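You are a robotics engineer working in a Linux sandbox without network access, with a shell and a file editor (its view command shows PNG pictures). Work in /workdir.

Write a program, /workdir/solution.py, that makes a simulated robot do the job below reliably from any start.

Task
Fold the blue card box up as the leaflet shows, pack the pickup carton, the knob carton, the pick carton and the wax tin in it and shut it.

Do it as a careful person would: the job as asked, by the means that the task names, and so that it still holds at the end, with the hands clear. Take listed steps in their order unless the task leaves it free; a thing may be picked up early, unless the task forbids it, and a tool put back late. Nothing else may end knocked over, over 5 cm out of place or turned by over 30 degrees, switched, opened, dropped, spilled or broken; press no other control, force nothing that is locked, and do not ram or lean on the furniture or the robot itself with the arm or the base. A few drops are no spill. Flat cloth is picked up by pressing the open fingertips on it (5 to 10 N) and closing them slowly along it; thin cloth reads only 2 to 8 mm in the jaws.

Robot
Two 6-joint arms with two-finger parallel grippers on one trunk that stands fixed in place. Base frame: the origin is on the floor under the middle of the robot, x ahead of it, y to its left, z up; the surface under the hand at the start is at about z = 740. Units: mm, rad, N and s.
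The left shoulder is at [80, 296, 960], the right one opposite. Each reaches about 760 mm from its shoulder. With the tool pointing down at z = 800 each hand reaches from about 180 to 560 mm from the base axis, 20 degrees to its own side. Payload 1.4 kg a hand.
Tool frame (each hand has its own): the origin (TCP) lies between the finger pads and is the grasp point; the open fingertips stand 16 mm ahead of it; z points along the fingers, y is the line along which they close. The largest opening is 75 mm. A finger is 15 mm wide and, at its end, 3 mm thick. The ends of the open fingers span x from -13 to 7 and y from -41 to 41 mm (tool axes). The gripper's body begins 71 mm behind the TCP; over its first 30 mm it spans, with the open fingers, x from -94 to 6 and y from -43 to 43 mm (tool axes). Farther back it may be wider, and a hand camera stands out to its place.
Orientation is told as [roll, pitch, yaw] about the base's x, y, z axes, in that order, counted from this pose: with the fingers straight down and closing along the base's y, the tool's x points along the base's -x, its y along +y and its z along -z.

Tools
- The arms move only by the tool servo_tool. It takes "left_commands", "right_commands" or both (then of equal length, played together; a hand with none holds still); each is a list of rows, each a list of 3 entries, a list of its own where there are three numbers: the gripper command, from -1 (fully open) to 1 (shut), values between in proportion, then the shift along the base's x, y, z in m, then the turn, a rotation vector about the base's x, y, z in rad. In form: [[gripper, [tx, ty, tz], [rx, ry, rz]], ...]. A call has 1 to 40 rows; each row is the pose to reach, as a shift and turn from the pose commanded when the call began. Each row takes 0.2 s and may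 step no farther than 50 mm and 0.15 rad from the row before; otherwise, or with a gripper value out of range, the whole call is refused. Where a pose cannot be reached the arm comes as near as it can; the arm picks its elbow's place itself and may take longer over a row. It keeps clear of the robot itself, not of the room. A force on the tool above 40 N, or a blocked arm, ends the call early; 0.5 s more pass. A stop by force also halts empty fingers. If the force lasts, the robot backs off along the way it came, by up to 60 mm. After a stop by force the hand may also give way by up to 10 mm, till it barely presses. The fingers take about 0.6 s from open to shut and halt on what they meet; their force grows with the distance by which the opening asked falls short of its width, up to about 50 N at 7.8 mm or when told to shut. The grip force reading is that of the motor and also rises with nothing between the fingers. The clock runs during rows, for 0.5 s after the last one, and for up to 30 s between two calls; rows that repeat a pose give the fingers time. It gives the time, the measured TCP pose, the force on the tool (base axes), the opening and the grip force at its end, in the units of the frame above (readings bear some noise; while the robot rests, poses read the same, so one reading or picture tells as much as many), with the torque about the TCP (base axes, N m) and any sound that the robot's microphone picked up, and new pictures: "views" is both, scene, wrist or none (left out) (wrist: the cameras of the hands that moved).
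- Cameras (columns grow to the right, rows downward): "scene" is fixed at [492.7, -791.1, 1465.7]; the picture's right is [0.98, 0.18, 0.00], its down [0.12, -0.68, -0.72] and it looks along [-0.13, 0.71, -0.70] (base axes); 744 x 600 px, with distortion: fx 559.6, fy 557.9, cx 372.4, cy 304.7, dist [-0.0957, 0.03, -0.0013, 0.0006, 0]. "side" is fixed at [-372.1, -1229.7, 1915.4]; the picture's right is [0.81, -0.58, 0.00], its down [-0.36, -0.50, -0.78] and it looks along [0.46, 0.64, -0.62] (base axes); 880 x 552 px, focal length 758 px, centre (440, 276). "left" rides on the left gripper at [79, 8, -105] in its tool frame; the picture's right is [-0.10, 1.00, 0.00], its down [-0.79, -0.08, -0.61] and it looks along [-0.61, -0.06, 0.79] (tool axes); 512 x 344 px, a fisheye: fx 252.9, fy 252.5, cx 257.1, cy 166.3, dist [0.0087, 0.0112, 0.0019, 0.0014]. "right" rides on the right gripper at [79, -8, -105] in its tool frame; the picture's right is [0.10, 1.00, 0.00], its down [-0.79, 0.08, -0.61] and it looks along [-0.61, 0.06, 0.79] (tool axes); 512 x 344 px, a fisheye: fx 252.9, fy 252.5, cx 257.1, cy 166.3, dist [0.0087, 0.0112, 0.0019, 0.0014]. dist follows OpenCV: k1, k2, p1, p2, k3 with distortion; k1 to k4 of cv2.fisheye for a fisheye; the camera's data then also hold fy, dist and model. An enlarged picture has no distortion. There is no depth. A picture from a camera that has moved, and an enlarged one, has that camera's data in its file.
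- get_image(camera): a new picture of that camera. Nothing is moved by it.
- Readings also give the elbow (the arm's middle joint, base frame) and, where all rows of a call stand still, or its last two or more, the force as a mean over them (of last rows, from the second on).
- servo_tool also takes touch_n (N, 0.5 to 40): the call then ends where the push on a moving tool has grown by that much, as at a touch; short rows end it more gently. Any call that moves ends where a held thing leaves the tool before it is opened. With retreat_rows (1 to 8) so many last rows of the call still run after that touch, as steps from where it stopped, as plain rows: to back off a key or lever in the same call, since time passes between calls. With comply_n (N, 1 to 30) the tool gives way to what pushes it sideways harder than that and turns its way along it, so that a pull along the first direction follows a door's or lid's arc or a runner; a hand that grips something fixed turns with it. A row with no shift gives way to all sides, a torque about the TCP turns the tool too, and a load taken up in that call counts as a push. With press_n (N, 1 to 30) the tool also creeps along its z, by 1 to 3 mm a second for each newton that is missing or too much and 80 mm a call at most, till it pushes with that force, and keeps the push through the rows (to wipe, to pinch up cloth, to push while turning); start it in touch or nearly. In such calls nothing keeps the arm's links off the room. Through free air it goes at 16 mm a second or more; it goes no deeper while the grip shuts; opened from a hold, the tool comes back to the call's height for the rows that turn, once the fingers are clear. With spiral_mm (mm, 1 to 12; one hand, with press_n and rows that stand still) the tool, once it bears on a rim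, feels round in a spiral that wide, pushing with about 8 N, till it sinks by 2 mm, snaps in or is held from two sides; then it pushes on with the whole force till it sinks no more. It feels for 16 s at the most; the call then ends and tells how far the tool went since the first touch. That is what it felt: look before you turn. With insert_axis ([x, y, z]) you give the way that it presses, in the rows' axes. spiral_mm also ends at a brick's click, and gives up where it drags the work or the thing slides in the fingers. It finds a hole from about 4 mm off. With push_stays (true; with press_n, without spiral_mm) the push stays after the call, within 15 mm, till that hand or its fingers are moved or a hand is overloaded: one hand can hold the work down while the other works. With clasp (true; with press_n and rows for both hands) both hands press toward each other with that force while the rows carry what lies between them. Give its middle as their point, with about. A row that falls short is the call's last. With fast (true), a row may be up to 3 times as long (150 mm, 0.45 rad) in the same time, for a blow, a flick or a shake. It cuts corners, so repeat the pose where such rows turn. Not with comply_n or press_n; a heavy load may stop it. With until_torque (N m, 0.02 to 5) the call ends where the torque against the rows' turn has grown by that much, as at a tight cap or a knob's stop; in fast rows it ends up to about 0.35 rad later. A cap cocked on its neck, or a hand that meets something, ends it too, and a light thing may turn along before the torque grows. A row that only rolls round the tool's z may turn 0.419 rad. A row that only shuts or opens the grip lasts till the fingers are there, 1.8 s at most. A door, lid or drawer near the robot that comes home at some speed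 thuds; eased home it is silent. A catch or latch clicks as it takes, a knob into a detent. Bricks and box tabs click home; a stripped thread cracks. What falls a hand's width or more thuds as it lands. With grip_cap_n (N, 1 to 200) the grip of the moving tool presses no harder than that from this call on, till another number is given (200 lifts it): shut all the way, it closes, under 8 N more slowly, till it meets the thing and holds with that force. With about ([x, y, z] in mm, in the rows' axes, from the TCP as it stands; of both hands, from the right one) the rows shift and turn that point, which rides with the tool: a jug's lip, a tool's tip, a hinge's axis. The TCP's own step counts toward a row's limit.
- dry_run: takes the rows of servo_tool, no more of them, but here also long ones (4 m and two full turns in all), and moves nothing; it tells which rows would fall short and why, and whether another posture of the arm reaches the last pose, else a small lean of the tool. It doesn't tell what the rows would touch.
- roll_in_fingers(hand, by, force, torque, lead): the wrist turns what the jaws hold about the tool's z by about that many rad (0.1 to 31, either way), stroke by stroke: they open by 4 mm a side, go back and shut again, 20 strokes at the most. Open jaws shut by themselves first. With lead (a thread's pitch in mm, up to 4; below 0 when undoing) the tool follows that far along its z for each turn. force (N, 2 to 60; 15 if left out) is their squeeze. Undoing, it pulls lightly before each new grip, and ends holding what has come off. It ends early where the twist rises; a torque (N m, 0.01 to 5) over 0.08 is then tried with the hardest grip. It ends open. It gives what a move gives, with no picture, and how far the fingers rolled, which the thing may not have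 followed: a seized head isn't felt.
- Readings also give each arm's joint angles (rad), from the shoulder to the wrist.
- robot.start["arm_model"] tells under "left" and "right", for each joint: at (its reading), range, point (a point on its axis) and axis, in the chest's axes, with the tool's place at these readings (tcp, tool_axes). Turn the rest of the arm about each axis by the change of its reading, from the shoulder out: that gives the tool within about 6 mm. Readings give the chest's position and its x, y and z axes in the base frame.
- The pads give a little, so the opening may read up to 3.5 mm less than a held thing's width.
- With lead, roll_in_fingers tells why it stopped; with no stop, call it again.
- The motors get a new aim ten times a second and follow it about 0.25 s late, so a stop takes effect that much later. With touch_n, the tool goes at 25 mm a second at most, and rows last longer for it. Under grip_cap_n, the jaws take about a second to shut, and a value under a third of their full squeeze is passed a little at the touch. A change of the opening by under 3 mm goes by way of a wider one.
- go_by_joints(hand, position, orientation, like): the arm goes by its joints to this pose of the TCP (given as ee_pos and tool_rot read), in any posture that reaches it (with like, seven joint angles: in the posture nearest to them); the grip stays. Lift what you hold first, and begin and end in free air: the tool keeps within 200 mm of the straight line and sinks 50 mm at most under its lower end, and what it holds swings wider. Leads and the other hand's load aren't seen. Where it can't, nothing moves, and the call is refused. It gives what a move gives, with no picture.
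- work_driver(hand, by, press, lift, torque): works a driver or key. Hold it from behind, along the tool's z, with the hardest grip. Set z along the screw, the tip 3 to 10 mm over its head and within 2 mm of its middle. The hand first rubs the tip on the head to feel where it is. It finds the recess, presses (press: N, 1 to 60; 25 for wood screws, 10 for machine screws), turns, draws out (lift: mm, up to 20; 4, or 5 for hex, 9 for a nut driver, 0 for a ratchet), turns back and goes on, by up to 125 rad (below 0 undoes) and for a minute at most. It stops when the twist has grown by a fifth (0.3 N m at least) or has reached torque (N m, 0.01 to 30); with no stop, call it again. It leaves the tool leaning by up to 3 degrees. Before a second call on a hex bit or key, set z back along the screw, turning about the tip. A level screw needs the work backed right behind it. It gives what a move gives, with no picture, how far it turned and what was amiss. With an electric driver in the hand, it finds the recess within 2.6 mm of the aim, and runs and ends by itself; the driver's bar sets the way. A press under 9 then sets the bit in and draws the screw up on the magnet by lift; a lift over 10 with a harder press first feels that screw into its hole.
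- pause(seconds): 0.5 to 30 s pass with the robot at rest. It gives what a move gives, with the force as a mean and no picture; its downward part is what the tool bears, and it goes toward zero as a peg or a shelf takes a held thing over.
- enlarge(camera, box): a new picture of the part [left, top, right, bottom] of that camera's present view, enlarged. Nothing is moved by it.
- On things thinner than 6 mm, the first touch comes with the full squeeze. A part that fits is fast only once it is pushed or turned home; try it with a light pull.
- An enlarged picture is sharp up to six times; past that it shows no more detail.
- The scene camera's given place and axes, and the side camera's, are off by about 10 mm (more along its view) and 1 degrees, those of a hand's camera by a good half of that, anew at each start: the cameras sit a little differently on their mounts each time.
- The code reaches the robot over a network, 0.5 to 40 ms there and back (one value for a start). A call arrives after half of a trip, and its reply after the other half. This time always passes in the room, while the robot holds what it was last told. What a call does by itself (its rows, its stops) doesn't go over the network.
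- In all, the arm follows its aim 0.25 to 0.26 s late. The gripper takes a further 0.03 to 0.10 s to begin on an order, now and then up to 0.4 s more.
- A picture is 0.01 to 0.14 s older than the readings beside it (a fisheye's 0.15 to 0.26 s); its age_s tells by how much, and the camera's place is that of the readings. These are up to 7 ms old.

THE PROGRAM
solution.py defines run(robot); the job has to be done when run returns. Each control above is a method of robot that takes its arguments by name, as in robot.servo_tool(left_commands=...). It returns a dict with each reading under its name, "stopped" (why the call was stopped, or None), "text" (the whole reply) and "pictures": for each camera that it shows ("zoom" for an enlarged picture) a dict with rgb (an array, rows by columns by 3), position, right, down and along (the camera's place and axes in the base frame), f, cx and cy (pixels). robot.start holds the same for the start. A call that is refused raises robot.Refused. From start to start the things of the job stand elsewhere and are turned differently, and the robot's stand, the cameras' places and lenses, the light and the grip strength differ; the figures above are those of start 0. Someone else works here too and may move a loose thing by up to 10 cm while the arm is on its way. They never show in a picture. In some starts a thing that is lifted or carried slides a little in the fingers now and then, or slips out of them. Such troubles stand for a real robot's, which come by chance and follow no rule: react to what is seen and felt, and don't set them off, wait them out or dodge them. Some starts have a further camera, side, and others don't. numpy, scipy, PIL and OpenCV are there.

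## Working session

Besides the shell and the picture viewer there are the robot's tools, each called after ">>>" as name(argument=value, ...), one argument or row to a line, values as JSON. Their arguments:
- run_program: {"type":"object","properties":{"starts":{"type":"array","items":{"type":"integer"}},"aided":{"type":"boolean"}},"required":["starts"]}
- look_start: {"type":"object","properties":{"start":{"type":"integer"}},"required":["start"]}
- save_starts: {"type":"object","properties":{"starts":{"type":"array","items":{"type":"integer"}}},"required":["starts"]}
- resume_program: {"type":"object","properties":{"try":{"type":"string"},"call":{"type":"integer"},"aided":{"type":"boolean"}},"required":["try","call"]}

Start 0 reads:
time: 0.0
left_ee_pos: [316.2, 234.3, 1013.6]
left_tool_rot: [-0.009, -0.002, -0.002]
left_wrist_force: [-0.3, -0.6, 0.4]
left_ft_torque: [-0.02, -0.02, -0.03]
left_finger_gap: 75.0
left_finger_force: 0.1
left_joint angles: [0.211, 0.138, 0.0, 1.543, 1.457, 1.564, 0.211]
left_elbow: [115.1, 287.9, 1220.9]
right_ee_pos: [260.8, -77.2, 1003.7]
right_tool_rot: [0.01, 0.0, 0.005]
right_wrist_force: [0.5, -0.5, 0.0]
right_ft_torque: [0.02, 0.02, 0.02]
right_finger_gap: 75.0
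right_finger_force: 0.1
right_joint angles: [0.735, 0.223, 0.0, 1.482, 1.429, 1.562, 0.73]
right_elbow: [117.9, -247.0, 1217.0]
chest position: [0.1, -0.1, 960.0]
chest axes: [[1.0, 0.0004, 0.0], [-0.0004, 1.0, 0.0], [0.0, 0.0, 1.0]]
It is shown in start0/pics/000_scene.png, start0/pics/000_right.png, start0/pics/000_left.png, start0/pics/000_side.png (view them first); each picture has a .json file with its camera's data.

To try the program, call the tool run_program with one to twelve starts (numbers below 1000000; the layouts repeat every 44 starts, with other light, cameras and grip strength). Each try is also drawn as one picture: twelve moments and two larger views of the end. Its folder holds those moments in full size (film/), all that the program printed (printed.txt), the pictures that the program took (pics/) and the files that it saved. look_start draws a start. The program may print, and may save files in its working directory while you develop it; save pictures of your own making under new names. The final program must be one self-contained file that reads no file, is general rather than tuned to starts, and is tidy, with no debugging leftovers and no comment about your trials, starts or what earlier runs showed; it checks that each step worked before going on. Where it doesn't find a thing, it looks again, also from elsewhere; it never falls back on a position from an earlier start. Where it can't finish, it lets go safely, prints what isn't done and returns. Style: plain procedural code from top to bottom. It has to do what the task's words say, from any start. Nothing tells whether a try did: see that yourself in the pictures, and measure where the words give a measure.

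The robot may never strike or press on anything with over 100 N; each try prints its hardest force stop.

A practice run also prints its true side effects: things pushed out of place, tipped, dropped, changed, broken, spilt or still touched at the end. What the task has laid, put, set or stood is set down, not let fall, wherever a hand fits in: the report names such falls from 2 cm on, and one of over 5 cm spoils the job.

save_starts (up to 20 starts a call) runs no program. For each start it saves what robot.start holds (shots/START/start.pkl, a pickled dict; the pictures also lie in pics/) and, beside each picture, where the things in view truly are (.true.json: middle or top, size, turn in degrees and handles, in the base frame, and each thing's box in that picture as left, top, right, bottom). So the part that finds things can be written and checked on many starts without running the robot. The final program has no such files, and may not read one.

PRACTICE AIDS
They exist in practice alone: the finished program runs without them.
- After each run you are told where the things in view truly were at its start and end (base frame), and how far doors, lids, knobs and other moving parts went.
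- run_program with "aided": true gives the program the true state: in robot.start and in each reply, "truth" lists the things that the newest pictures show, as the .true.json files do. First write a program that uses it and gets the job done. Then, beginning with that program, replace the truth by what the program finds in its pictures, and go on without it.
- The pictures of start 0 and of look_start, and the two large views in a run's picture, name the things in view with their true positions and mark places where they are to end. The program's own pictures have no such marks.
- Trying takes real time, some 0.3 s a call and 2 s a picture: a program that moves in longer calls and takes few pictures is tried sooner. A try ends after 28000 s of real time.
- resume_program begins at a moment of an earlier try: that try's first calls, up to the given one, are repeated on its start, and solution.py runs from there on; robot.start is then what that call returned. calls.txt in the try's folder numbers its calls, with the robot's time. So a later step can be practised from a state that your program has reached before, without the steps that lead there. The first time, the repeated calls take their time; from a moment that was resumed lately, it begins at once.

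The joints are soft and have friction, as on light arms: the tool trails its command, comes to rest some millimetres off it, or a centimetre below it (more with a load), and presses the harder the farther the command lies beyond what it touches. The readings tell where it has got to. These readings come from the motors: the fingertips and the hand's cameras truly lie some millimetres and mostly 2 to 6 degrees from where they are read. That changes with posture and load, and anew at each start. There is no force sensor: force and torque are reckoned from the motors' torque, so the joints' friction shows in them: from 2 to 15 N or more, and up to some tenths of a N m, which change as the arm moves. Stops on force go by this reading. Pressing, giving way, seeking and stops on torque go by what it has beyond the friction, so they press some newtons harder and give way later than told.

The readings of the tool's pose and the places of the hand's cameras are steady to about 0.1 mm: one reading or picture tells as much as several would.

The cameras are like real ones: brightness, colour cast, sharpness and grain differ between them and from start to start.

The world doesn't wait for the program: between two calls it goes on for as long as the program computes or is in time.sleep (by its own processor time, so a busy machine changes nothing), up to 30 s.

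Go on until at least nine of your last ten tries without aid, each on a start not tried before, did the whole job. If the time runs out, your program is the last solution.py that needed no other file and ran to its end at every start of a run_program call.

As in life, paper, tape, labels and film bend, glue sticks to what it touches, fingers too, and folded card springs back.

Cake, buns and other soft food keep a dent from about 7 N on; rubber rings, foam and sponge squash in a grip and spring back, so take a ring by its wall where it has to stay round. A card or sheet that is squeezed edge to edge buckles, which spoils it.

```bash
cd /workdir; ls -laR . | head -60; cat start0/pics/*.json; nproc; free -g; python3 -V
```

```text
.:
total 16
drwxr-xr-x  4 agent agent 4096 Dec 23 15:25 .
drwxr-xr-x 22 root  root  4096 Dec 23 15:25 ..
drwxr-xr-x  2 agent agent 4096 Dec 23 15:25 pics
drwxr-xr-x  3 agent agent 4096 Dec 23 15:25 start0

./pics:
total 8
drwxr-xr-x 2 agent agent 4096 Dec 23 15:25 .
drwxr-xr-x 4 agent agent 4096 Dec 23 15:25 ..

./start0:
total 12
drwxr-xr-x 3 agent agent 4096 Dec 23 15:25 .
drwxr-xr-x 4 agent agent 4096 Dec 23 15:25 ..
drwxr-xr-x 2 agent agent 4096 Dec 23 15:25 pics

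./start0/pics:
total 1864
drwxr-xr-x 2 agent agent   4096 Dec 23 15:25 .
drwxr-xr-x 3 agent agent   4096 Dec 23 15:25 ..
-rw-r--r-- 1 agent agent    269 Jan  1  1970 000_left.json
-rw-r--r-- 1 agent agent 276000 Jan  1  1970 000_left.png
-rw-r--r-- 1 agent agent    270 Jan  1  1970 000_right.json
-rw-r--r-- 1 agent agent 295979 Jan  1  1970 000_right.png
-rw-r--r-- 1 agent agent    273 Jan  1  1970 000_scene.json
-rw-r--r-- 1 agent agent 619097 Jan  1  1970 000_scene.png
-rw-r--r-- 1 agent agent    199 Jan  1  1970 000_side.json
-rw-r--r-- 1 agent agent 682612 Jan  1  1970 000_side.png
{"position": [237.2, 242.5, 1118.4], "right": [0.1, 0.9949, -0.0074], "down": [0.7862, -0.0744, 0.6135], "along": [0.6099, -0.0671, -0.7896], "f": 252.9, "cx": 257.1, "cy": 166.3, "fy": 252.5, "dist": [0.0087, 0.0112, 0.0019, 0.0014], "model": "fisheye", "age_s": 0.16}{"position": [181.4, -86.4, 1108.5], "right": [-0.1001, 0.9949, 0.0115], "down": [0.787, 0.0721, 0.6128], "along": [0.6088, 0.0704, -0.7902], "f": 252.9, "cx": 257.1, "cy": 166.3, "fy": 252.5, "dist": [0.0087, 0.0112, 0.0019, 0.0014], "model": "fisheye", "age_s": 0.178}{"position": [492.7, -791.1, 1465.7], "right": [0.9841, 0.1777, 0.0], "down": [0.1236, -0.6843, -0.7186], "along": [-0.1277, 0.7072, -0.6954], "f": 559.6, "cx": 372.4, "cy": 304.7, "fy": 557.9, "dist": [-0.0957, 0.03, -0.0013, 0.0006, 0], "model": "radial", "age_s": 0.108}{"position": [-372.1, -1229.7, 1915.4], "right": [0.8129, -0.5824, 0.0], "down": [-0.3612, -0.5041, -0.7845], "along": [0.4569, 0.6377, -0.6201], "f": 758.3, "cx": 440.0, "cy": 276.0, "age_s": 0.113}2
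               total        used        free      shared  buff/cache   available
Mem:               3           0           3           0           0           3
Swap:              0           0           0
Python 3.13.15
```

View /workdir/start0/pics/000_scene.png

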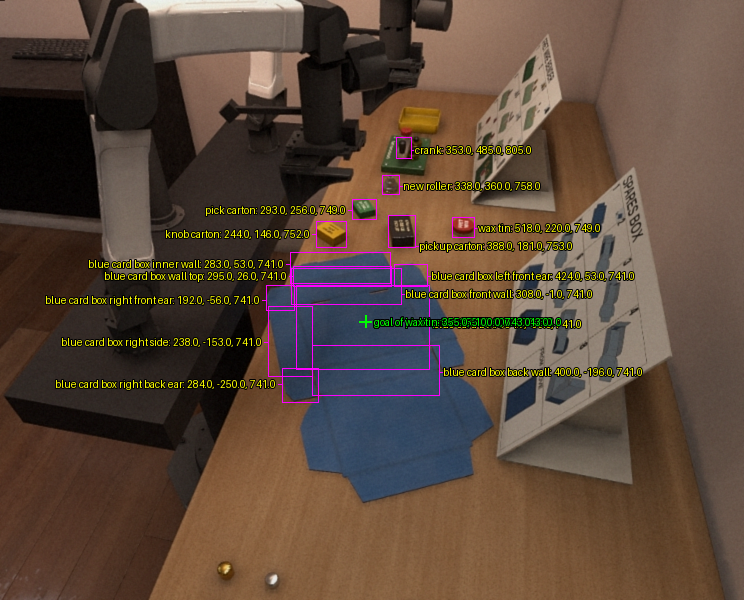

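View /workdir/start0/pics/000_right.png

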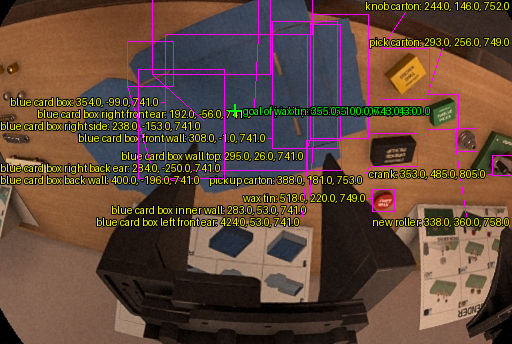

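View /workdir/start0/pics/000_left.png

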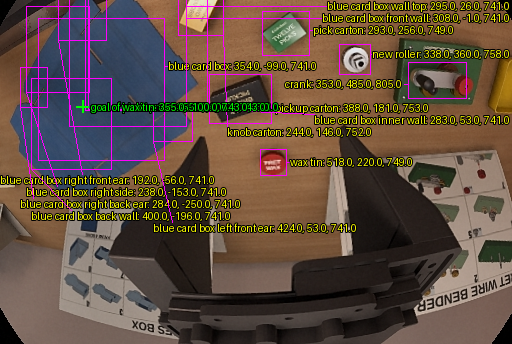

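View /workdir/start0/pics/000_side.png

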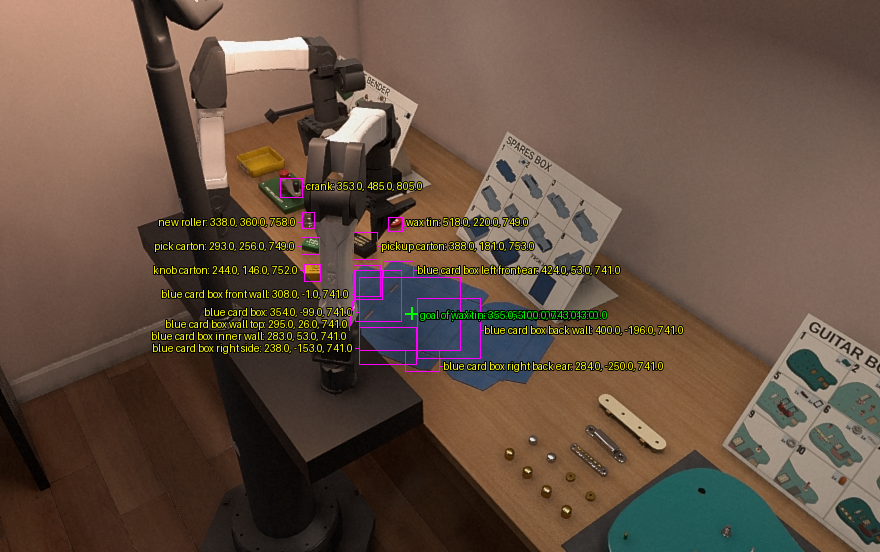

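>>> save_starts(
  starts=[0,1,2,3,4,5,6,7,8,9,10,11,12,13,14,15,16,17,18,19],
)

```text
shots/0: start.pkl, pics/000_scene.true.json, pics/000_right.true.json, pics/000_left.true.json, pics/000_side.true.json
shots/1: start.pkl, pics/000_scene.true.json, pics/000_right.true.json, pics/000_left.true.json, pics/000_side.true.json
shots/2: start.pkl, pics/000_scene.true.json, pics/000_right.true.json, pics/000_left.true.json, pics/000_side.true.json
shots/3: start.pkl, pics/000_scene.true.json, pics/000_right.true.json, pics/000_left.true.json, pics/000_side.true.json
shots/4: start.pkl, pics/000_scene.true.json, pics/000_right.true.json, pics/000_left.true.json, pics/000_side.true.json
shots/5: start.pkl, pics/000_scene.true.json, pics/000_right.true.json, pics/000_left.true.json, pics/000_side.true.json
shots/6: start.pkl, pics/000_scene.true.json, pics/000_right.true.json, pics/000_left.true.json, pics/000_side.true.json
shots/7: start.pkl, pics/000_scene.true.json, pics/000_right.true.json, pics/000_left.true.json, pics/000_side.true.json
shots/8: start.pkl, pics/000_scene.true.json, pics/000_right.true.json, pics/000_left.true.json, pics/000_side.true.json
shots/9: start.pkl, pics/000_scene.true.json, pics/000_right.true.json, pics/000_left.true.json, pics/000_side.true.json
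shots/10: start.pkl, pics/000_scene.true.json, pics/000_right.true.json, pics/000_left.true.json, pics/000_side.true.json
shots/11: start.pkl, pics/000_scene.true.json, pics/000_right.true.json, pics/000_left.true.json, pics/000_side.true.json
shots/12: start.pkl, pics/000_scene.true.json, pics/000_right.true.json, pics/000_left.true.json, pics/000_side.true.json
shots/13: start.pkl, pics/000_scene.true.json, pics/000_right.true.json, pics/000_left.true.json, pics/000_side.true.json
shots/14: start.pkl, pics/000_scene.true.json, pics/000_right.true.json, pics/000_left.true.json, pics/000_side.true.json
shots/15: start.pkl, pics/000_scene.true.json, pics/000_right.true.json, pics/000_left.true.json, pics/000_side.true.json
shots/16: start.pkl, pics/000_scene.true.json, pics/000_right.true.json, pics/000_left.true.json, pics/000_side.true.json
shots/17: start.pkl, pics/000_scene.true.json, pics/000_right.true.json, pics/000_left.true.json, pics/000_side.true.json
shots/18: start.pkl, pics/000_scene.true.json, pics/000_right.true.json, pics/000_left.true.json, pics/000_side.true.json
shots/19: start.pkl, pics/000_scene.true.json, pics/000_right.true.json, pics/000_left.true.json, pics/000_side.true.json
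```

```bash
cd /workdir; ls -R shots | head -40; cat shots/0/pics/*scene.true.json
```

```text
shots:
0
1
10
11
12
13
14
15
16
17
18
19
2
3
4
5
6
7
8
9

shots/0:
pics
start.pkl

shots/0/pics:
000_left.json
000_left.png
000_left.true.json
000_right.json
000_right.png
000_right.true.json
000_scene.json
000_scene.png
000_scene.true.json
000_side.json
000_side.png
000_side.true.json

{"time_s": 0.0, "things": [{"name": "blue card box", "centre": [354.0, -99.0, 741.0], "size": [203.0, 163.0, 3.0], "yaw": -155.0, "tilt": 0, "foot_top_z": [740.0, 743.0], "box": [296, 285, 429, 369]}, {"name": "pickup carton", "centre": [388.0, 181.0, 753.0], "size": [82.0, 46.0, 26.0], "yaw": -76.0, "tilt": 0, "foot_top_z": [740.0, 766.0], "box": [388, 215, 415, 247]}, {"name": "blue card box inside", "top": [355.0, -100.0, 743.0], "size": [176.0, 126.0], "yaw": -155.0}, {"name": "knob carton", "centre": [244.0, 146.0, 752.0], "size": [56.0, 36.0, 24.0], "yaw": -35.0, "tilt": 0, "foot_top_z": [740.0, 764.0], "box": [316, 221, 346, 247]}, {"name": "pick carton", "centre": [293.0, 256.0, 749.0], "size": [50.0, 38.0, 18.0], "yaw": 123.0, "tilt": 0, "foot_top_z": [740.0, 758.0], "box": [352, 199, 376, 219]}, {"name": "wax tin", "centre": [518.0, 220.0, 749.0], "size": [47.0, 47.0, 19.0], "yaw": 92.0, "tilt": 0, "foot_top_z": [740.0, 759.0], "box": [452, 217, 474, 237]}, {"name": "blue card box right front ear", "centre": [192.0, -56.0, 741.0], "handles": [[187.0, -34.0, 741.0]], "moves": "turns", "axis": [0.9, 0.43, 0.0], "pivot": [204.0, -83.0, 741.0], "now": -0.0, "shut_open": [90.0, 0.0], "box": [266, 285, 294, 310]}, {"name": "blue card box right side", "centre": [238.0, -153.0, 741.0], "moves": "turns", "axis": [-0.43, 0.9, 0.0], "pivot": [262.0, -142.0, 741.0], "now": -0.0, "shut_open": [90.0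, 0.0], "box": [268, 306, 312, 376]}, {"name": "blue card box front wall", "centre": [308.0, -1.0, 741.0], "moves": "turns", "axis": [0.9, 0.43, 0.0], "pivot": [319.0, -25.0, 741.0], "now": -0.0, "shut_open": [90.0, 0.0], "box": [291, 268, 401, 304]}, {"name": "blue card box wall top", "centre": [295.0, 26.0, 741.0], "moves": "turns", "axis": [0.9, 0.43, 0.0], "pivot": [297.0, 23.0, 741.0], "now": 0.0, "shut_open": [90.0, 0.0], "box": [293, 266, 391, 286]}, {"name": "new roller", "centre": [338.0, 360.0, 758.0], "size": [39.0, 39.0, 36.0], "yaw": -70.0, "tilt": 0, "foot_top_z": [740.0, 776.0], "box": [382, 175, 399, 194]}, {"name": "blue card box inner wall", "centre": [283.0, 53.0, 741.0], "handles": [[275.0, 69.0, 741.0]], "moves": "turns", "axis": [0.9, 0.43, 0.0], "pivot": [294.0, 29.0, 741.0], "now": 0.0, "shut_open": [90.0, 0.0], "box": [290, 252, 390, 283]}, {"name": "blue card box right back ear", "centre": [284.0, -250.0, 741.0], "handles": [[298.0, -269.0, 741.0]], "moves": "turns", "axis": [-0.9, -0.43, 0.0], "pivot": [271.0, -224.0, 741.0], "now": 0.0, "shut_open": [90.0, 0.0], "box": [282, 368, 318, 402]}, {"name": "blue card box back wall", "centre": [400.0, -196.0, 741.0], "moves": "turns", "axis": [-0.9, -0.43, 0.0], "pivot": [389.0, -172.0, 741.0], "now": -0.0, "shut_open": [90.0, 0.0], "box": [312, 345, 439, 395]}, {"name": "crank", "centre": [353.0, 485.0, 805.0], "size": [96.0, 26.0, 41.0], "yaw": -90.0, "tilt": 3, "foot_top_z": [783.0, 828.0], "box": [396, 137, 411, 158]}, {"name": "blue card box left front ear", "centre": [424.0, 53.0, 741.0], "handles": [[405.0, 69.0, 741.0]], "moves": "turns", "axis": [0.9, 0.43, 0.0], "pivot": [437.0, 27.0, 741.0], "now": -0.0, "shut_open": [90.0, 0.0], "box": [394, 264, 427, 286]}]}
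```

```bash
cd /workdir; cat > /tmp/a.py <<'E'
import pickle, json, numpy as np
s=pickle.load(open('shots/0/start.pkl','rb'))
for k,v in s.items():
    if k=='pictures':
        for c,p in v.items(): print(c,{a:(b if a!='rgb' else b.shape) for a,b in p.items()})
    else: print(k,v)
for i in range(20):
    th={}
    for c in ['scene','left','right','side']:
        try:
            for t in json.load(open(f'shots/{i}/pics/000_{c}.true.json'))['things']: th[t['name']]=t
        except: pass
    print(i)
    for n,t in th.items():
        if i<2 or 'moves' not in t: print('   ',n,{k:v for k,v in t.items() if k not in('name','box','foot_top_z','tilt')})
E
python3 /tmp/a.py
```

```text
stopped None
text time: 0.0
left_ee_pos: [316.2, 234.3, 1013.6]
left_tool_rot: [-0.009, -0.002, -0.002]
left_wrist_force: [-0.3, -0.6, 0.4]
left_ft_torque: [-0.02, -0.02, -0.03]
left_finger_gap: 75.0
left_finger_force: 0.1
left_joint angles: [0.211, 0.138, 0.0, 1.543, 1.457, 1.564, 0.211]
left_elbow: [115.1, 287.9, 1220.9]
right_ee_pos: [260.8, -77.2, 1003.7]
right_tool_rot: [0.01, 0.0, 0.005]
right_wrist_force: [0.5, -0.5, 0.0]
right_ft_torque: [0.02, 0.02, 0.02]
right_finger_gap: 75.0
right_finger_force: 0.1
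right_joint angles: [0.735, 0.223, 0.0, 1.482, 1.429, 1.562, 0.73]
right_elbow: [117.9, -247.0, 1217.0]
chest position: [0.1, -0.1, 960.0]
chest axes: [[1.0, 0.0004, 0.0], [-0.0004, 1.0, 0.0], [0.0, 0.0, 1.0]]
time 0.0
left_ee_pos [316.2, 234.3, 1013.6]
left_tool_rot [-0.009, -0.002, -0.002]
left_wrist_force [-0.3, -0.6, 0.4]
left_ft_torque [-0.02, -0.02, -0.03]
left_finger_gap 75.0
left_finger_force 0.1
left_joint angles [0.211, 0.138, 0.0, 1.543, 1.457, 1.564, 0.211]
left_elbow [115.1, 287.9, 1220.9]
right_ee_pos [260.8, -77.2, 1003.7]
right_tool_rot [0.01, 0.0, 0.005]
right_wrist_force [0.5, -0.5, 0.0]
right_ft_torque [0.02, 0.02, 0.02]
right_finger_gap 75.0
right_finger_force 0.1
right_joint angles [0.735, 0.223, 0.0, 1.482, 1.429, 1.562, 0.73]
right_elbow [117.9, -247.0, 1217.0]
chest position [0.1, -0.1, 960.0]
chest axes [[1.0, 0.0004, 0.0], [-0.0004, 1.0, 0.0], [0.0, 0.0, 1.0]]
scene {'position': array([ 492.7, -791.1, 1465.7]), 'right': array([0.9841, 0.1777, 0.    ]), 'down': array([ 0.1236, -0.6843, -0.7186]), 'along': array([-0.1277,  0.7072, -0.6954]), 'f': 559.6, 'cx': 372.4, 'cy': 304.7, 'fy': 557.9, 'dist': array([-0.0957,  0.03  , -0.0013,  0.0006,  0.    ]), 'model': 'radial', 'age_s': 0.108, 'rgb': (600, 744, 3)}
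right {'position': array([ 181.4,  -86.4, 1108.5]), 'right': array([-0.1001,  0.9949,  0.0115]), 'down': array([0.787 , 0.0721, 0.6128]), 'along': array([ 0.6088,  0.0704, -0.7902]), 'f': 252.9, 'cx': 257.1, 'cy': 166.3, 'fy': 252.5, 'dist': array([0.0087, 0.0112, 0.0019, 0.0014]), 'model': 'fisheye', 'age_s': 0.178, 'rgb': (344, 512, 3)}
left {'position': array([ 237.2,  242.5, 1118.4]), 'right': array([ 0.1   ,  0.9949, -0.0074]), 'down': array([ 0.7862, -0.0744,  0.6135]), 'along': array([ 0.6099, -0.0671, -0.7896]), 'f': 252.9, 'cx': 257.1, 'cy': 166.3, 'fy': 252.5, 'dist': array([0.0087, 0.0112, 0.0019, 0.0014]), 'model': 'fisheye', 'age_s': 0.16, 'rgb': (344, 512, 3)}
side {'position': array([ -372.1, -1229.7,  1915.4]), 'right': array([ 0.8129, -0.5824,  0.    ]), 'down': array([-0.3612, -0.5041, -0.7845]), 'along': array([ 0.4569,  0.6377, -0.6201]), 'f': 758.3, 'cx': 440.0, 'cy': 276.0, 'age_s': 0.113, 'rgb': (552, 880, 3)}
arm_model {'left': {'at': [0.21188, 0.13875, 0.0, 1.54322, 1.457, 1.56294, 0.21049], 'range': [[-2.58309, 3.01942], [-1.53589, 2.05949], [0.0, 0.0], [0.03491, 3.05433], [-1.53589, 1.53589], [0.03491, 3.10669], [-2.05949, 2.05949]], 'point': [[60.0, 300.0, -40.9], [79.5, 295.8, 0.0], [79.5, 295.8, 0.0], [115.2, 288.1, 261.5], [359.8, 235.5, 293.9], [398.6, 227.2, 220.0], [360.0, 235.2, 184.6]], 'axis': [[0.0, 0.0, -1.0], [0.2102, 0.9777, 0.0], [0.0, 0.0, 0.0], [0.2102, 0.9777, 0.0], [0.2102, 0.9777, 0.0], [0.9777, -0.2102, 0.0027], [-0.001, 0.0082, 1.0]], 'slides': [False, False, False, False, False, False, False], 'tcp': [316.2, 234.2, 53.6], 'tool_axes': [[-1.0, 0.0013, -0.001], [0.0013, 1.0, -0.0082], [0.001, -0.0082, -1.0]]}, 'right': {'at': [0.73443, 0.22393, 0.0, 1.48091, 1.4296, 1.56242, 0.73042], 'range': [[-2.58309, 3.01942], [-1.53589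, 2.05949], [0.0, 0.0], [0.03491, 3.05433], [-1.53589, 1.53589], [0.03491, 3.10669], [-2.05949, 2.05949]], 'point': [[60.0, -300.0, -40.9], [74.8, -286.6, 0.0], [74.8, -286.6, 0.0], [118.3, -247.3, 257.4], [304.5, -79.2, 284.1], [334.2, -52.4, 210.4], [304.9, -78.5, 174.8]], 'axis': [[0.0, 0.0, 1.0], [-0.6701, 0.7422, 0.0], [0.0, 0.0, 0.0], [-0.6701, 0.7422, 0.0], [-0.6701, 0.7422, 0.0], [-0.7422, -0.6701, -0.0071], [-0.0004, 0.0109, -0.9999]], 'slides': [False, False, False, False, False, False, False], 'tcp': [260.9, -77.2, 43.8], 'tool_axes': [[-1.0, -0.004, 0.0003], [-0.004, 0.9999, 0.0109], [-0.0004, 0.0109, -0.9999]]}}
0
    blue card box {'centre': [354.0, -99.0, 741.0], 'size': [203.0, 163.0, 3.0], 'yaw': -155.0}
    pickup carton {'centre': [388.0, 181.0, 753.0], 'size': [82.0, 46.0, 26.0], 'yaw': -76.0}
    blue card box inside {'top': [355.0, -100.0, 743.0], 'size': [176.0, 126.0], 'yaw': -155.0}
    knob carton {'centre': [244.0, 146.0, 752.0], 'size': [56.0, 36.0, 24.0], 'yaw': -35.0}
    pick carton {'centre': [293.0, 256.0, 749.0], 'size': [50.0, 38.0, 18.0], 'yaw': 123.0}
    wax tin {'centre': [518.0, 220.0, 749.0], 'size': [47.0, 47.0, 19.0], 'yaw': 92.0}
    blue card box right front ear {'centre': [192.0, -56.0, 741.0], 'handles': [[187.0, -34.0, 741.0]], 'moves': 'turns', 'axis': [0.9, 0.43, 0.0], 'pivot': [204.0, -83.0, 741.0], 'now': -0.0, 'shut_open': [90.0, 0.0]}
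    blue card box right side {'centre': [238.0, -153.0, 741.0], 'moves': 'turns', 'axis': [-0.43, 0.9, 0.0], 'pivot': [262.0, -142.0, 741.0], 'now': -0.0, 'shut_open': [90.0, 0.0]}
    blue card box front wall {'centre': [308.0, -1.0, 741.0], 'moves': 'turns', 'axis': [0.9, 0.43, 0.0], 'pivot': [319.0, -25.0, 741.0], 'now': -0.0, 'shut_open': [90.0, 0.0]}
    blue card box wall top {'centre': [295.0, 26.0, 741.0], 'moves': 'turns', 'axis': [0.9, 0.43, 0.0], 'pivot': [297.0, 23.0, 741.0], 'now': 0.0, 'shut_open': [90.0, 0.0]}
    new roller {'centre': [338.0, 360.0, 758.0], 'size': [39.0, 39.0, 36.0], 'yaw': -70.0}
    blue card box inner wall {'centre': [283.0, 53.0, 741.0], 'handles': [[275.0, 69.0, 741.0]], 'moves': 'turns', 'axis': [0.9, 0.43, 0.0], 'pivot': [294.0, 29.0, 741.0], 'now': 0.0, 'shut_open': [90.0, 0.0]}
    blue card box right back ear {'centre': [284.0, -250.0, 741.0], 'handles': [[298.0, -269.0, 741.0]], 'moves': 'turns', 'axis': [-0.9, -0.43, 0.0], 'pivot': [271.0, -224.0, 741.0], 'now': 0.0, 'shut_open': [90.0, 0.0]}
    blue card box back wall {'centre': [400.0, -196.0, 741.0], 'moves': 'turns', 'axis': [-0.9, -0.43, 0.0], 'pivot': [389.0, -172.0, 741.0], 'now': -0.0, 'shut_open': [90.0, 0.0]}
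    crank {'centre': [353.0, 485.0, 805.0], 'size': [96.0, 26.0, 41.0], 'yaw': -90.0}
    blue card box left front ear {'centre': [424.0, 53.0, 741.0], 'handles': [[405.0, 69.0, 741.0]], 'moves': 'turns', 'axis': [0.9, 0.43, 0.0], 'pivot': [437.0, 27.0, 741.0], 'now': -0.0, 'shut_open': [90.0, 0.0]}
1
    blue card box {'centre': [471.0, -127.0, 741.0], 'size': [203.0, 163.0, 3.0], 'yaw': 140.0}
    pickup carton {'centre': [573.0, 218.0, 753.0], 'size': [82.0, 46.0, 26.0], 'yaw': 128.0}
    blue card box inside {'top': [470.0, -129.0, 743.0], 'size': [176.0, 126.0], 'yaw': 140.0}
    knob carton {'centre': [370.0, 174.0, 752.0], 'size': [56.0, 36.0, 24.0], 'yaw': 167.0}
    pick carton {'centre': [620.0, 91.0, 749.0], 'size': [50.0, 38.0, 18.0], 'yaw': 128.0}
    wax tin {'centre': [375.0, 103.0, 749.0], 'size': [47.0, 47.0, 19.0], 'yaw': -167.0}
    blue card box right back ear {'centre': [304.0, -127.0, 741.0], 'handles': [[292.0, -147.0, 741.0]], 'moves': 'turns', 'axis': [-0.76, 0.64, 0.0], 'pivot': [322.0, -104.0, 741.0], 'now': 0.0, 'shut_open': [90.0, 0.0]}
    new roller {'centre': [388.0, 310.0, 758.0], 'size': [39.0, 39.0, 36.0], 'yaw': -70.0}
    blue card box right side {'centre': [373.0, -45.0, 741.0], 'moves': 'turns', 'axis': [0.64, 0.76, 0.0], 'pivot': [393.0, -62.0, 741.0], 'now': -0.0, 'shut_open': [90.0, 0.0]}
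    blue card box right lid wing {'centre': [243.0, -216.0, 741.0], 'handles': [[222.0, -215.0, 741.0]], 'moves': 'turns', 'axis': [0.64, 0.76, 0.0], 'pivot': [261.0, -226.0, 741.0], 'now': 0.0, 'shut_open': [90.0, 0.0]}
    blue card box back wall {'centre': [401.0, -210.0, 741.0], 'moves': 'turns', 'axis': [-0.76, 0.64, 0.0], 'pivot': [418.0, -190.0, 741.0], 'now': 0.0, 'shut_open': [90.0, 0.0]}
    crank {'centre': [403.0, 435.0, 805.0], 'size': [96.0, 26.0, 41.0], 'yaw': -90.0}
    blue card box lid {'centre': [335.0, -289.0, 741.0], 'moves': 'turns', 'axis': [-0.76, 0.64, 0.0], 'pivot': [384.0, -230.0, 741.0], 'now': -0.0, 'shut_open': [90.0, 0.0]}
    blue card box right front ear {'centre': [442.0, 37.0, 741.0], 'handles': [[460.0, 52.0, 741.0]], 'moves': 'turns', 'axis': [0.76, -0.64, 0.0], 'pivot': [423.0, 15.0, 741.0], 'now': -0.0, 'shut_open': [90.0, 0.0]}
    small black nut {'centre': [426.0, 437.0, 779.0], 'size': [15.0, 15.0, 9.0], 'yaw': -90.0}
    red thumb nut {'centre': [403.0, 470.0, 813.0], 'size': [27.0, 27.0, 13.0], 'yaw': -90.0}
2
    blue card box {'centre': [430.0, -201.0, 741.0], 'size': [203.0, 163.0, 3.0], 'yaw': 171.0}
    pickup carton {'centre': [553.0, 105.0, 753.0], 'size': [82.0, 46.0, 26.0], 'yaw': -88.0}
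    blue card box inside {'top': [430.0, -203.0, 743.0], 'size': [176.0, 126.0], 'yaw': 171.0}
    knob carton {'centre': [371.0, 59.0, 752.0], 'size': [56.0, 36.0, 24.0], 'yaw': 115.0}
    pick carton {'centre': [621.0, -27.0, 749.0], 'size': [50.0, 38.0, 18.0], 'yaw': 44.0}
    wax tin {'centre': [318.0, 175.0, 749.0], 'size': [47.0, 47.0, 19.0], 'yaw': -39.0}
    red thumb nut {'centre': [403.0, 420.0, 813.0], 'size': [27.0, 27.0, 13.0], 'yaw': -90.0}
    white spacer {'centre': [403.0, 420.0, 802.0], 'size': [21.0, 21.0, 10.0], 'yaw': -93.0}
    crank {'centre': [403.0, 385.0, 805.0], 'size': [96.0, 26.0, 41.0], 'yaw': -90.0}
    rusty roller {'centre': [403.0, 420.0, 778.0], 'size': [39.0, 39.0, 36.0], 'yaw': -90.0}
3
    blue card box {'centre': [419.0, -141.0, 741.0], 'size': [203.0, 163.0, 3.0], 'yaw': -172.0}
    pickup carton {'centre': [705.0, 116.0, 753.0], 'size': [82.0, 46.0, 26.0], 'yaw': 42.0}
    blue card box inside {'top': [419.0, -143.0, 743.0], 'size': [176.0, 126.0], 'yaw': -172.0}
    knob carton {'centre': [550.0, 100.0, 752.0], 'size': [56.0, 36.0, 24.0], 'yaw': -147.0}
    pick carton {'centre': [442.0, 144.0, 749.0], 'size': [50.0, 38.0, 18.0], 'yaw': -76.0}
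    wax tin {'centre': [535.0, 191.0, 749.0], 'size': [47.0, 47.0, 19.0], 'yaw': 53.0}
    red thumb nut {'centre': [453.0, 470.0, 813.0], 'size': [27.0, 27.0, 13.0], 'yaw': -90.0}
    white spacer {'centre': [453.0, 470.0, 802.0], 'size': [21.0, 21.0, 10.0], 'yaw': -93.0}
    crank {'centre': [453.0, 435.0, 805.0], 'size': [96.0, 26.0, 41.0], 'yaw': -90.0}
    rusty roller {'centre': [453.0, 470.0, 778.0], 'size': [39.0, 39.0, 36.0], 'yaw': -90.0}
    small black nut {'centre': [476.0, 503.0, 779.0], 'size': [15.0, 15.0, 9.0], 'yaw': -90.0}
    brass guide roller {'centre': [476.0, 503.0, 767.0], 'size': [31.0, 31.0, 14.0], 'yaw': -90.0}
4
    blue card box {'centre': [425.0, -80.0, 741.0], 'size': [203.0, 163.0, 3.0], 'yaw': 162.0}
    pickup carton {'centre': [422.0, 183.0, 753.0], 'size': [82.0, 46.0, 26.0], 'yaw': 50.0}
    blue card box inside {'top': [425.0, -81.0, 743.0], 'size': [176.0, 126.0], 'yaw': 162.0}
    knob carton {'centre': [546.0, 146.0, 752.0], 'size': [56.0, 36.0, 24.0], 'yaw': 87.0}
    pick carton {'centre': [692.0, 183.0, 749.0], 'size': [50.0, 38.0, 18.0], 'yaw': -37.0}
    wax tin {'centre': [463.0, 352.0, 749.0], 'size': [47.0, 47.0, 19.0], 'yaw': -64.0}
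    new roller {'centre': [388.0, 360.0, 758.0], 'size': [39.0, 39.0, 36.0], 'yaw': -70.0}
5
    blue card box {'centre': [376.0, -138.0, 741.0], 'size': [203.0, 163.0, 3.0], 'yaw': -155.0}
    pickup carton {'centre': [516.0, 97.0, 753.0], 'size': [82.0, 46.0, 26.0], 'yaw': 101.0}
    blue card box inside {'top': [377.0, -140.0, 743.0], 'size': [176.0, 126.0], 'yaw': -155.0}
    knob carton {'centre': [239.0, 124.0, 752.0], 'size': [56.0, 36.0, 24.0], 'yaw': -170.0}
    pick carton {'centre': [431.0, 266.0, 749.0], 'size': [50.0, 38.0, 18.0], 'yaw': 63.0}
    wax tin {'centre': [332.0, 144.0, 749.0], 'size': [47.0, 47.0, 19.0], 'yaw': 94.0}
    new roller {'centre': [338.0, 310.0, 758.0], 'size': [39.0, 39.0, 36.0], 'yaw': -70.0}
    crank {'centre': [353.0, 435.0, 805.0], 'size': [96.0, 26.0, 41.0], 'yaw': -90.0}
6
    blue card box {'centre': [441.0, -173.0, 741.0], 'size': [203.0, 163.0, 3.0], 'yaw': 165.0}
    pickup carton {'centre': [636.0, 118.0, 753.0], 'size': [82.0, 46.0, 26.0], 'yaw': -121.0}
    blue card box inside {'top': [441.0, -175.0, 743.0], 'size': [176.0, 126.0], 'yaw': 165.0}
    knob carton {'centre': [379.0, 177.0, 752.0], 'size': [56.0, 36.0, 24.0], 'yaw': -48.0}
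    pick carton {'centre': [463.0, 88.0, 749.0], 'size': [50.0, 38.0, 18.0], 'yaw': 125.0}
    wax tin {'centre': [539.0, 195.0, 749.0], 'size': [47.0, 47.0, 19.0], 'yaw': -45.0}
    new roller {'centre': [438.0, 260.0, 758.0], 'size': [39.0, 39.0, 36.0], 'yaw': -70.0}
    crank {'centre': [453.0, 385.0, 805.0], 'size': [96.0, 26.0, 41.0], 'yaw': -90.0}
7
    blue card box {'centre': [296.0, -186.0, 741.0], 'size': [203.0, 163.0, 3.0], 'yaw': -174.0}
    pickup carton {'centre': [512.0, 128.0, 753.0], 'size': [82.0, 46.0, 26.0], 'yaw': -179.0}
    blue card box inside {'top': [296.0, -188.0, 743.0], 'size': [176.0, 126.0], 'yaw': -174.0}
    knob carton {'centre': [495.0, -55.0, 752.0], 'size': [56.0, 36.0, 24.0], 'yaw': 11.0}
    pick carton {'centre': [494.0, 51.0, 749.0], 'size': [50.0, 38.0, 18.0], 'yaw': 45.0}
    wax tin {'centre': [333.0, 83.0, 749.0], 'size': [47.0, 47.0, 19.0], 'yaw': 168.0}
    new roller {'centre': [288.0, 210.0, 758.0], 'size': [39.0, 39.0, 36.0], 'yaw': -70.0}
    crank {'centre': [303.0, 335.0, 805.0], 'size': [96.0, 26.0, 41.0], 'yaw': -90.0}
    small black nut {'centre': [326.0, 337.0, 779.0], 'size': [15.0, 15.0, 9.0], 'yaw': -90.0}
8
    blue card box {'centre': [444.0, -45.0, 741.0], 'size': [203.0, 163.0, 3.0], 'yaw': 179.0}
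    pickup carton {'centre': [653.0, 119.0, 753.0], 'size': [82.0, 46.0, 26.0], 'yaw': -153.0}
    blue card box inside {'top': [444.0, -47.0, 743.0], 'size': [176.0, 126.0], 'yaw': 179.0}
    knob carton {'centre': [536.0, 224.0, 752.0], 'size': [56.0, 36.0, 24.0], 'yaw': 38.0}
    pick carton {'centre': [364.0, 236.0, 749.0], 'size': [50.0, 38.0, 18.0], 'yaw': -68.0}
    wax tin {'centre': [642.0, 273.0, 749.0], 'size': [47.0, 47.0, 19.0], 'yaw': 25.0}
    new roller {'centre': [388.0, 360.0, 758.0], 'size': [39.0, 39.0, 36.0], 'yaw': -70.0}
9
    blue card box {'centre': [427.0, -130.0, 741.0], 'size': [203.0, 163.0, 3.0], 'yaw': -174.0}
    pickup carton {'centre': [488.0, 331.0, 753.0], 'size': [82.0, 46.0, 26.0], 'yaw': -9.0}
    blue card box inside {'top': [427.0, -132.0, 743.0], 'size': [176.0, 126.0], 'yaw': -174.0}
    knob carton {'centre': [505.0, 110.0, 752.0], 'size': [56.0, 36.0, 24.0], 'yaw': 161.0}
    pick carton {'centre': [308.0, 121.0, 749.0], 'size': [50.0, 38.0, 18.0], 'yaw': -99.0}
    wax tin {'centre': [671.0, 155.0, 749.0], 'size': [47.0, 47.0, 19.0], 'yaw': 37.0}
    new roller {'centre': [388.0, 360.0, 758.0], 'size': [39.0, 39.0, 36.0], 'yaw': -70.0}
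    crank {'centre': [403.0, 485.0, 805.0], 'size': [96.0, 26.0, 41.0], 'yaw': -90.0}
    brass guide roller {'centre': [426.0, 487.0, 767.0], 'size': [31.0, 31.0, 14.0], 'yaw': -90.0}
10
    blue card box {'centre': [370.0, -212.0, 741.0], 'size': [203.0, 163.0, 3.0], 'yaw': -151.0}
    pickup carton {'centre': [521.0, 118.0, 753.0], 'size': [82.0, 46.0, 26.0], 'yaw': 2.0}
    blue card box inside {'top': [371.0, -214.0, 743.0], 'size': [176.0, 126.0], 'yaw': -151.0}
    knob carton {'centre': [480.0, 55.0, 752.0], 'size': [56.0, 36.0, 24.0], 'yaw': -174.0}
    pick carton {'centre': [267.0, 52.0, 749.0], 'size': [50.0, 38.0, 18.0], 'yaw': -149.0}
    wax tin {'centre': [196.0, 181.0, 749.0], 'size': [47.0, 47.0, 19.0], 'yaw': 152.0}
    red thumb nut {'centre': [303.0, 420.0, 813.0], 'size': [27.0, 27.0, 13.0], 'yaw': -90.0}
    small black nut {'centre': [326.0, 387.0, 779.0], 'size': [15.0, 15.0, 9.0], 'yaw': -90.0}
    brass guide roller {'centre': [326.0, 387.0, 767.0], 'size': [31.0, 31.0, 14.0], 'yaw': -90.0}
    rusty roller {'centre': [303.0, 420.0, 778.0], 'size': [39.0, 39.0, 36.0], 'yaw': -90.0}
    crank {'centre': [303.0, 385.0, 805.0], 'size': [96.0, 26.0, 41.0], 'yaw': -90.0}
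11
    blue card box {'centre': [463.0, -170.0, 741.0], 'size': [203.0, 163.0, 3.0], 'yaw': 174.0}
    pickup carton {'centre': [560.0, 206.0, 753.0], 'size': [82.0, 46.0, 26.0], 'yaw': 104.0}
    blue card box inside {'top': [462.0, -171.0, 743.0], 'size': [176.0, 126.0], 'yaw': 174.0}
    knob carton {'centre': [650.0, 250.0, 752.0], 'size': [56.0, 36.0, 24.0], 'yaw': 37.0}
    pick carton {'centre': [480.0, 153.0, 749.0], 'size': [50.0, 38.0, 18.0], 'yaw': 61.0}
    wax tin {'centre': [291.0, 78.0, 749.0], 'size': [47.0, 47.0, 19.0], 'yaw': 70.0}
    red thumb nut {'centre': [403.0, 520.0, 813.0], 'size': [27.0, 27.0, 13.0], 'yaw': -90.0}
    white spacer {'centre': [403.0, 520.0, 802.0], 'size': [21.0, 21.0, 10.0], 'yaw': -93.0}
    crank {'centre': [403.0, 485.0, 805.0], 'size': [96.0, 26.0, 41.0], 'yaw': -90.0}
    rusty roller {'centre': [403.0, 520.0, 778.0], 'size': [39.0, 39.0, 36.0], 'yaw': -90.0}
    small black nut {'centre': [426.0, 553.0, 779.0], 'size': [15.0, 15.0, 9.0], 'yaw': -90.0}
    brass guide roller {'centre': [426.0, 553.0, 767.0], 'size': [31.0, 31.0, 14.0], 'yaw': -90.0}
    new roller {'centre': [388.0, 360.0, 758.0], 'size': [39.0, 39.0, 36.0], 'yaw': -70.0}
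12
    blue card box {'centre': [479.0, -218.0, 741.0], 'size': [203.0, 163.0, 3.0], 'yaw': 146.0}
    pickup carton {'centre': [616.0, 215.0, 753.0], 'size': [82.0, 46.0, 26.0], 'yaw': -28.0}
    blue card box inside {'top': [478.0, -220.0, 743.0], 'size': [176.0, 126.0], 'yaw': 146.0}
    knob carton {'centre': [375.0, 111.0, 752.0], 'size': [56.0, 36.0, 24.0], 'yaw': -160.0}
    pick carton {'centre': [504.0, 228.0, 749.0], 'size': [50.0, 38.0, 18.0], 'yaw': -96.0}
    wax tin {'centre': [279.0, 5.0, 749.0], 'size': [47.0, 47.0, 19.0], 'yaw': 94.0}
    new roller {'centre': [388.0, 310.0, 758.0], 'size': [39.0, 39.0, 36.0], 'yaw': -70.0}
    crank {'centre': [403.0, 435.0, 805.0], 'size': [96.0, 26.0, 41.0], 'yaw': -90.0}
    small black nut {'centre': [426.0, 437.0, 779.0], 'size': [15.0, 15.0, 9.0], 'yaw': -90.0}
13
    blue card box {'centre': [428.0, -245.0, 741.0], 'size': [203.0, 163.0, 3.0], 'yaw': 170.0}
    pickup carton {'centre': [312.0, -31.0, 753.0], 'size': [82.0, 46.0, 26.0], 'yaw': -103.0}
    blue card box inside {'top': [428.0, -246.0, 743.0], 'size': [176.0, 126.0], 'yaw': 170.0}
    knob carton {'centre': [518.0, 70.0, 752.0], 'size': [56.0, 36.0, 24.0], 'yaw': 125.0}
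    pick carton {'centre': [287.0, 148.0, 749.0], 'size': [50.0, 38.0, 18.0], 'yaw': -172.0}
    wax tin {'centre': [384.0, 72.0, 749.0], 'size': [47.0, 47.0, 19.0], 'yaw': 169.0}
    red thumb nut {'centre': [403.0, 370.0, 813.0], 'size': [27.0, 27.0, 13.0], 'yaw': -90.0}
    white spacer {'centre': [403.0, 370.0, 802.0], 'size': [21.0, 21.0, 10.0], 'yaw': -93.0}
    crank {'centre': [403.0, 335.0, 805.0], 'size': [96.0, 26.0, 41.0], 'yaw': -90.0}
    small black nut {'centre': [426.0, 337.0, 779.0], 'size': [15.0, 15.0, 9.0], 'yaw': -90.0}
    rusty roller {'centre': [403.0, 370.0, 778.0], 'size': [39.0, 39.0, 36.0], 'yaw': -90.0}
    brass guide roller {'centre': [426.0, 403.0, 767.0], 'size': [31.0, 31.0, 14.0], 'yaw': -90.0}
14
    blue card box {'centre': [347.0, -134.0, 741.0], 'size': [203.0, 163.0, 3.0], 'yaw': 148.0}
    pickup carton {'centre': [476.0, 96.0, 753.0], 'size': [82.0, 46.0, 26.0], 'yaw': 89.0}
    blue card box inside {'top': [346.0, -135.0, 743.0], 'size': [176.0, 126.0], 'yaw': 148.0}
    knob carton {'centre': [344.0, 153.0, 752.0], 'size': [56.0, 36.0, 24.0], 'yaw': -2.0}
    pick carton {'centre': [444.0, 245.0, 749.0], 'size': [50.0, 38.0, 18.0], 'yaw': -112.0}
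    wax tin {'centre': [579.0, 55.0, 749.0], 'size': [47.0, 47.0, 19.0], 'yaw': -103.0}
    new roller {'centre': [338.0, 260.0, 758.0], 'size': [39.0, 39.0, 36.0], 'yaw': -70.0}
    crank {'centre': [353.0, 385.0, 805.0], 'size': [96.0, 26.0, 41.0], 'yaw': -90.0}
    small black nut {'centre': [376.0, 387.0, 779.0], 'size': [15.0, 15.0, 9.0], 'yaw': -90.0}
    brass guide roller {'centre': [376.0, 387.0, 767.0], 'size': [31.0, 31.0, 14.0], 'yaw': -90.0}
15
    blue card box {'centre': [378.0, -160.0, 741.0], 'size': [203.0, 163.0, 3.0], 'yaw': 176.0}
    pickup carton {'centre': [444.0, 135.0, 753.0], 'size': [82.0, 46.0, 26.0], 'yaw': 142.0}
    blue card box inside {'top': [378.0, -161.0, 743.0], 'size': [176.0, 126.0], 'yaw': 176.0}
    knob carton {'centre': [446.0, 265.0, 752.0], 'size': [56.0, 36.0, 24.0], 'yaw': 173.0}
    pick carton {'centre': [280.0, 202.0, 749.0], 'size': [50.0, 38.0, 18.0], 'yaw': 124.0}
    wax tin {'centre': [232.0, 46.0, 749.0], 'size': [47.0, 47.0, 19.0], 'yaw': 109.0}
    new roller {'centre': [338.0, 310.0, 758.0], 'size': [39.0, 39.0, 36.0], 'yaw': -70.0}
16
    blue card box {'centre': [435.0, -133.0, 741.0], 'size': [203.0, 163.0, 3.0], 'yaw': 175.0}
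    pickup carton {'centre': [577.0, 169.0, 753.0], 'size': [82.0, 46.0, 26.0], 'yaw': 130.0}
    blue card box inside {'top': [435.0, -135.0, 743.0], 'size': [176.0, 126.0], 'yaw': 175.0}
    knob carton {'centre': [304.0, 180.0, 752.0], 'size': [56.0, 36.0, 24.0], 'yaw': 106.0}
    pick carton {'centre': [419.0, 208.0, 749.0], 'size': [50.0, 38.0, 18.0], 'yaw': -41.0}
    wax tin {'centre': [457.0, 315.0, 749.0], 'size': [47.0, 47.0, 19.0], 'yaw': 7.0}
    new roller {'centre': [388.0, 360.0, 758.0], 'size': [39.0, 39.0, 36.0], 'yaw': -70.0}
    crank {'centre': [403.0, 485.0, 805.0], 'size': [96.0, 26.0, 41.0], 'yaw': -90.0}
    small black nut {'centre': [426.0, 487.0, 779.0], 'size': [15.0, 15.0, 9.0], 'yaw': -90.0}
    red thumb nut {'centre': [403.0, 520.0, 813.0], 'size': [27.0, 27.0, 13.0], 'yaw': -90.0}
    brass guide roller {'centre': [426.0, 487.0, 767.0], 'size': [31.0, 31.0, 14.0], 'yaw': -90.0}
    white spacer {'centre': [403.0, 520.0, 802.0], 'size': [21.0, 21.0, 10.0], 'yaw': -93.0}
    rusty roller {'centre': [403.0, 520.0, 778.0], 'size': [39.0, 39.0, 36.0], 'yaw': -90.0}
17
    blue card box {'centre': [513.0, -142.0, 741.0], 'size': [203.0, 163.0, 3.0], 'yaw': 167.0}
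    pickup carton {'centre': [632.0, 100.0, 753.0], 'size': [82.0, 46.0, 26.0], 'yaw': -79.0}
    blue card box inside {'top': [513.0, -144.0, 743.0], 'size': [176.0, 126.0], 'yaw': 167.0}
    knob carton {'centre': [525.0, 232.0, 752.0], 'size': [56.0, 36.0, 24.0], 'yaw': 46.0}
    pick carton {'centre': [339.0, 61.0, 749.0], 'size': [50.0, 38.0, 18.0], 'yaw': 145.0}
    wax tin {'centre': [420.0, 166.0, 749.0], 'size': [47.0, 47.0, 19.0], 'yaw': 112.0}
    new roller {'centre': [438.0, 310.0, 758.0], 'size': [39.0, 39.0, 36.0], 'yaw': -70.0}
    crank {'centre': [453.0, 435.0, 805.0], 'size': [96.0, 26.0, 41.0], 'yaw': -90.0}
18
    blue card box {'centre': [385.0, -188.0, 741.0], 'size': [203.0, 163.0, 3.0], 'yaw': 160.0}
    pickup carton {'centre': [690.0, 140.0, 753.0], 'size': [82.0, 46.0, 26.0], 'yaw': 120.0}
    blue card box inside {'top': [385.0, -189.0, 743.0], 'size': [176.0, 126.0], 'yaw': 160.0}
    knob carton {'centre': [508.0, 188.0, 752.0], 'size': [56.0, 36.0, 24.0], 'yaw': -8.0}
    pick carton {'centre': [275.0, 32.0, 749.0], 'size': [50.0, 38.0, 18.0], 'yaw': -143.0}
    wax tin {'centre': [384.0, 171.0, 749.0], 'size': [47.0, 47.0, 19.0], 'yaw': -45.0}
    new roller {'centre': [388.0, 260.0, 758.0], 'size': [39.0, 39.0, 36.0], 'yaw': -70.0}
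    crank {'centre': [403.0, 385.0, 805.0], 'size': [96.0, 26.0, 41.0], 'yaw': -90.0}
    red thumb nut {'centre': [403.0, 420.0, 813.0], 'size': [27.0, 27.0, 13.0], 'yaw': -90.0}
    small black nut {'centre': [426.0, 387.0, 779.0], 'size': [15.0, 15.0, 9.0], 'yaw': -90.0}
    white spacer {'centre': [403.0, 420.0, 802.0], 'size': [21.0, 21.0, 10.0], 'yaw': -93.0}
19
    blue card box {'centre': [464.0, -221.0, 741.0], 'size': [203.0, 163.0, 3.0], 'yaw': -165.0}
    pickup carton {'centre': [407.0, 49.0, 753.0], 'size': [82.0, 46.0, 26.0], 'yaw': -180.0}
    blue card box inside {'top': [465.0, -223.0, 743.0], 'size': [176.0, 126.0], 'yaw': -165.0}
    knob carton {'centre': [390.0, 155.0, 752.0], 'size': [56.0, 36.0, 24.0], 'yaw': 163.0}
    pick carton {'centre': [555.0, 103.0, 749.0], 'size': [50.0, 38.0, 18.0], 'yaw': -15.0}
    wax tin {'centre': [272.0, 127.0, 749.0], 'size': [47.0, 47.0, 19.0], 'yaw': 106.0}
    new roller {'centre': [388.0, 260.0, 758.0], 'size': [39.0, 39.0, 36.0], 'yaw': -70.0}
    crank {'centre': [403.0, 385.0, 805.0], 'size': [96.0, 26.0, 41.0], 'yaw': -90.0}
    small black nut {'centre': [426.0, 387.0, 779.0], 'size': [15.0, 15.0, 9.0], 'yaw': -90.0}
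```

```bash
cd /workdir; cat > solution.py <<'E'
import numpy as np
from PIL import Image
def run(robot):
    r=robot.enlarge(camera='side',box=[450,120,640,320])
    print(r['text'])
    r=robot.enlarge(camera='side',box=[470,130,560,220])
    r=robot.enlarge(camera='scene',box=[240,230,520,520])
    # tilt right hand to look at leaflet
    rows=[[-1,[0.0,0.0,0.0],[0,-0.1*(i+1),0]] for i in range(5)]
    r=robot.servo_tool(right_commands=rows,views='wrist')
    print(r['text'])
    print(r.keys())
    r=robot.enlarge(camera='right',box=[156,60,356,260])
    print(r['text'])
E
```

```text
(no output)
```

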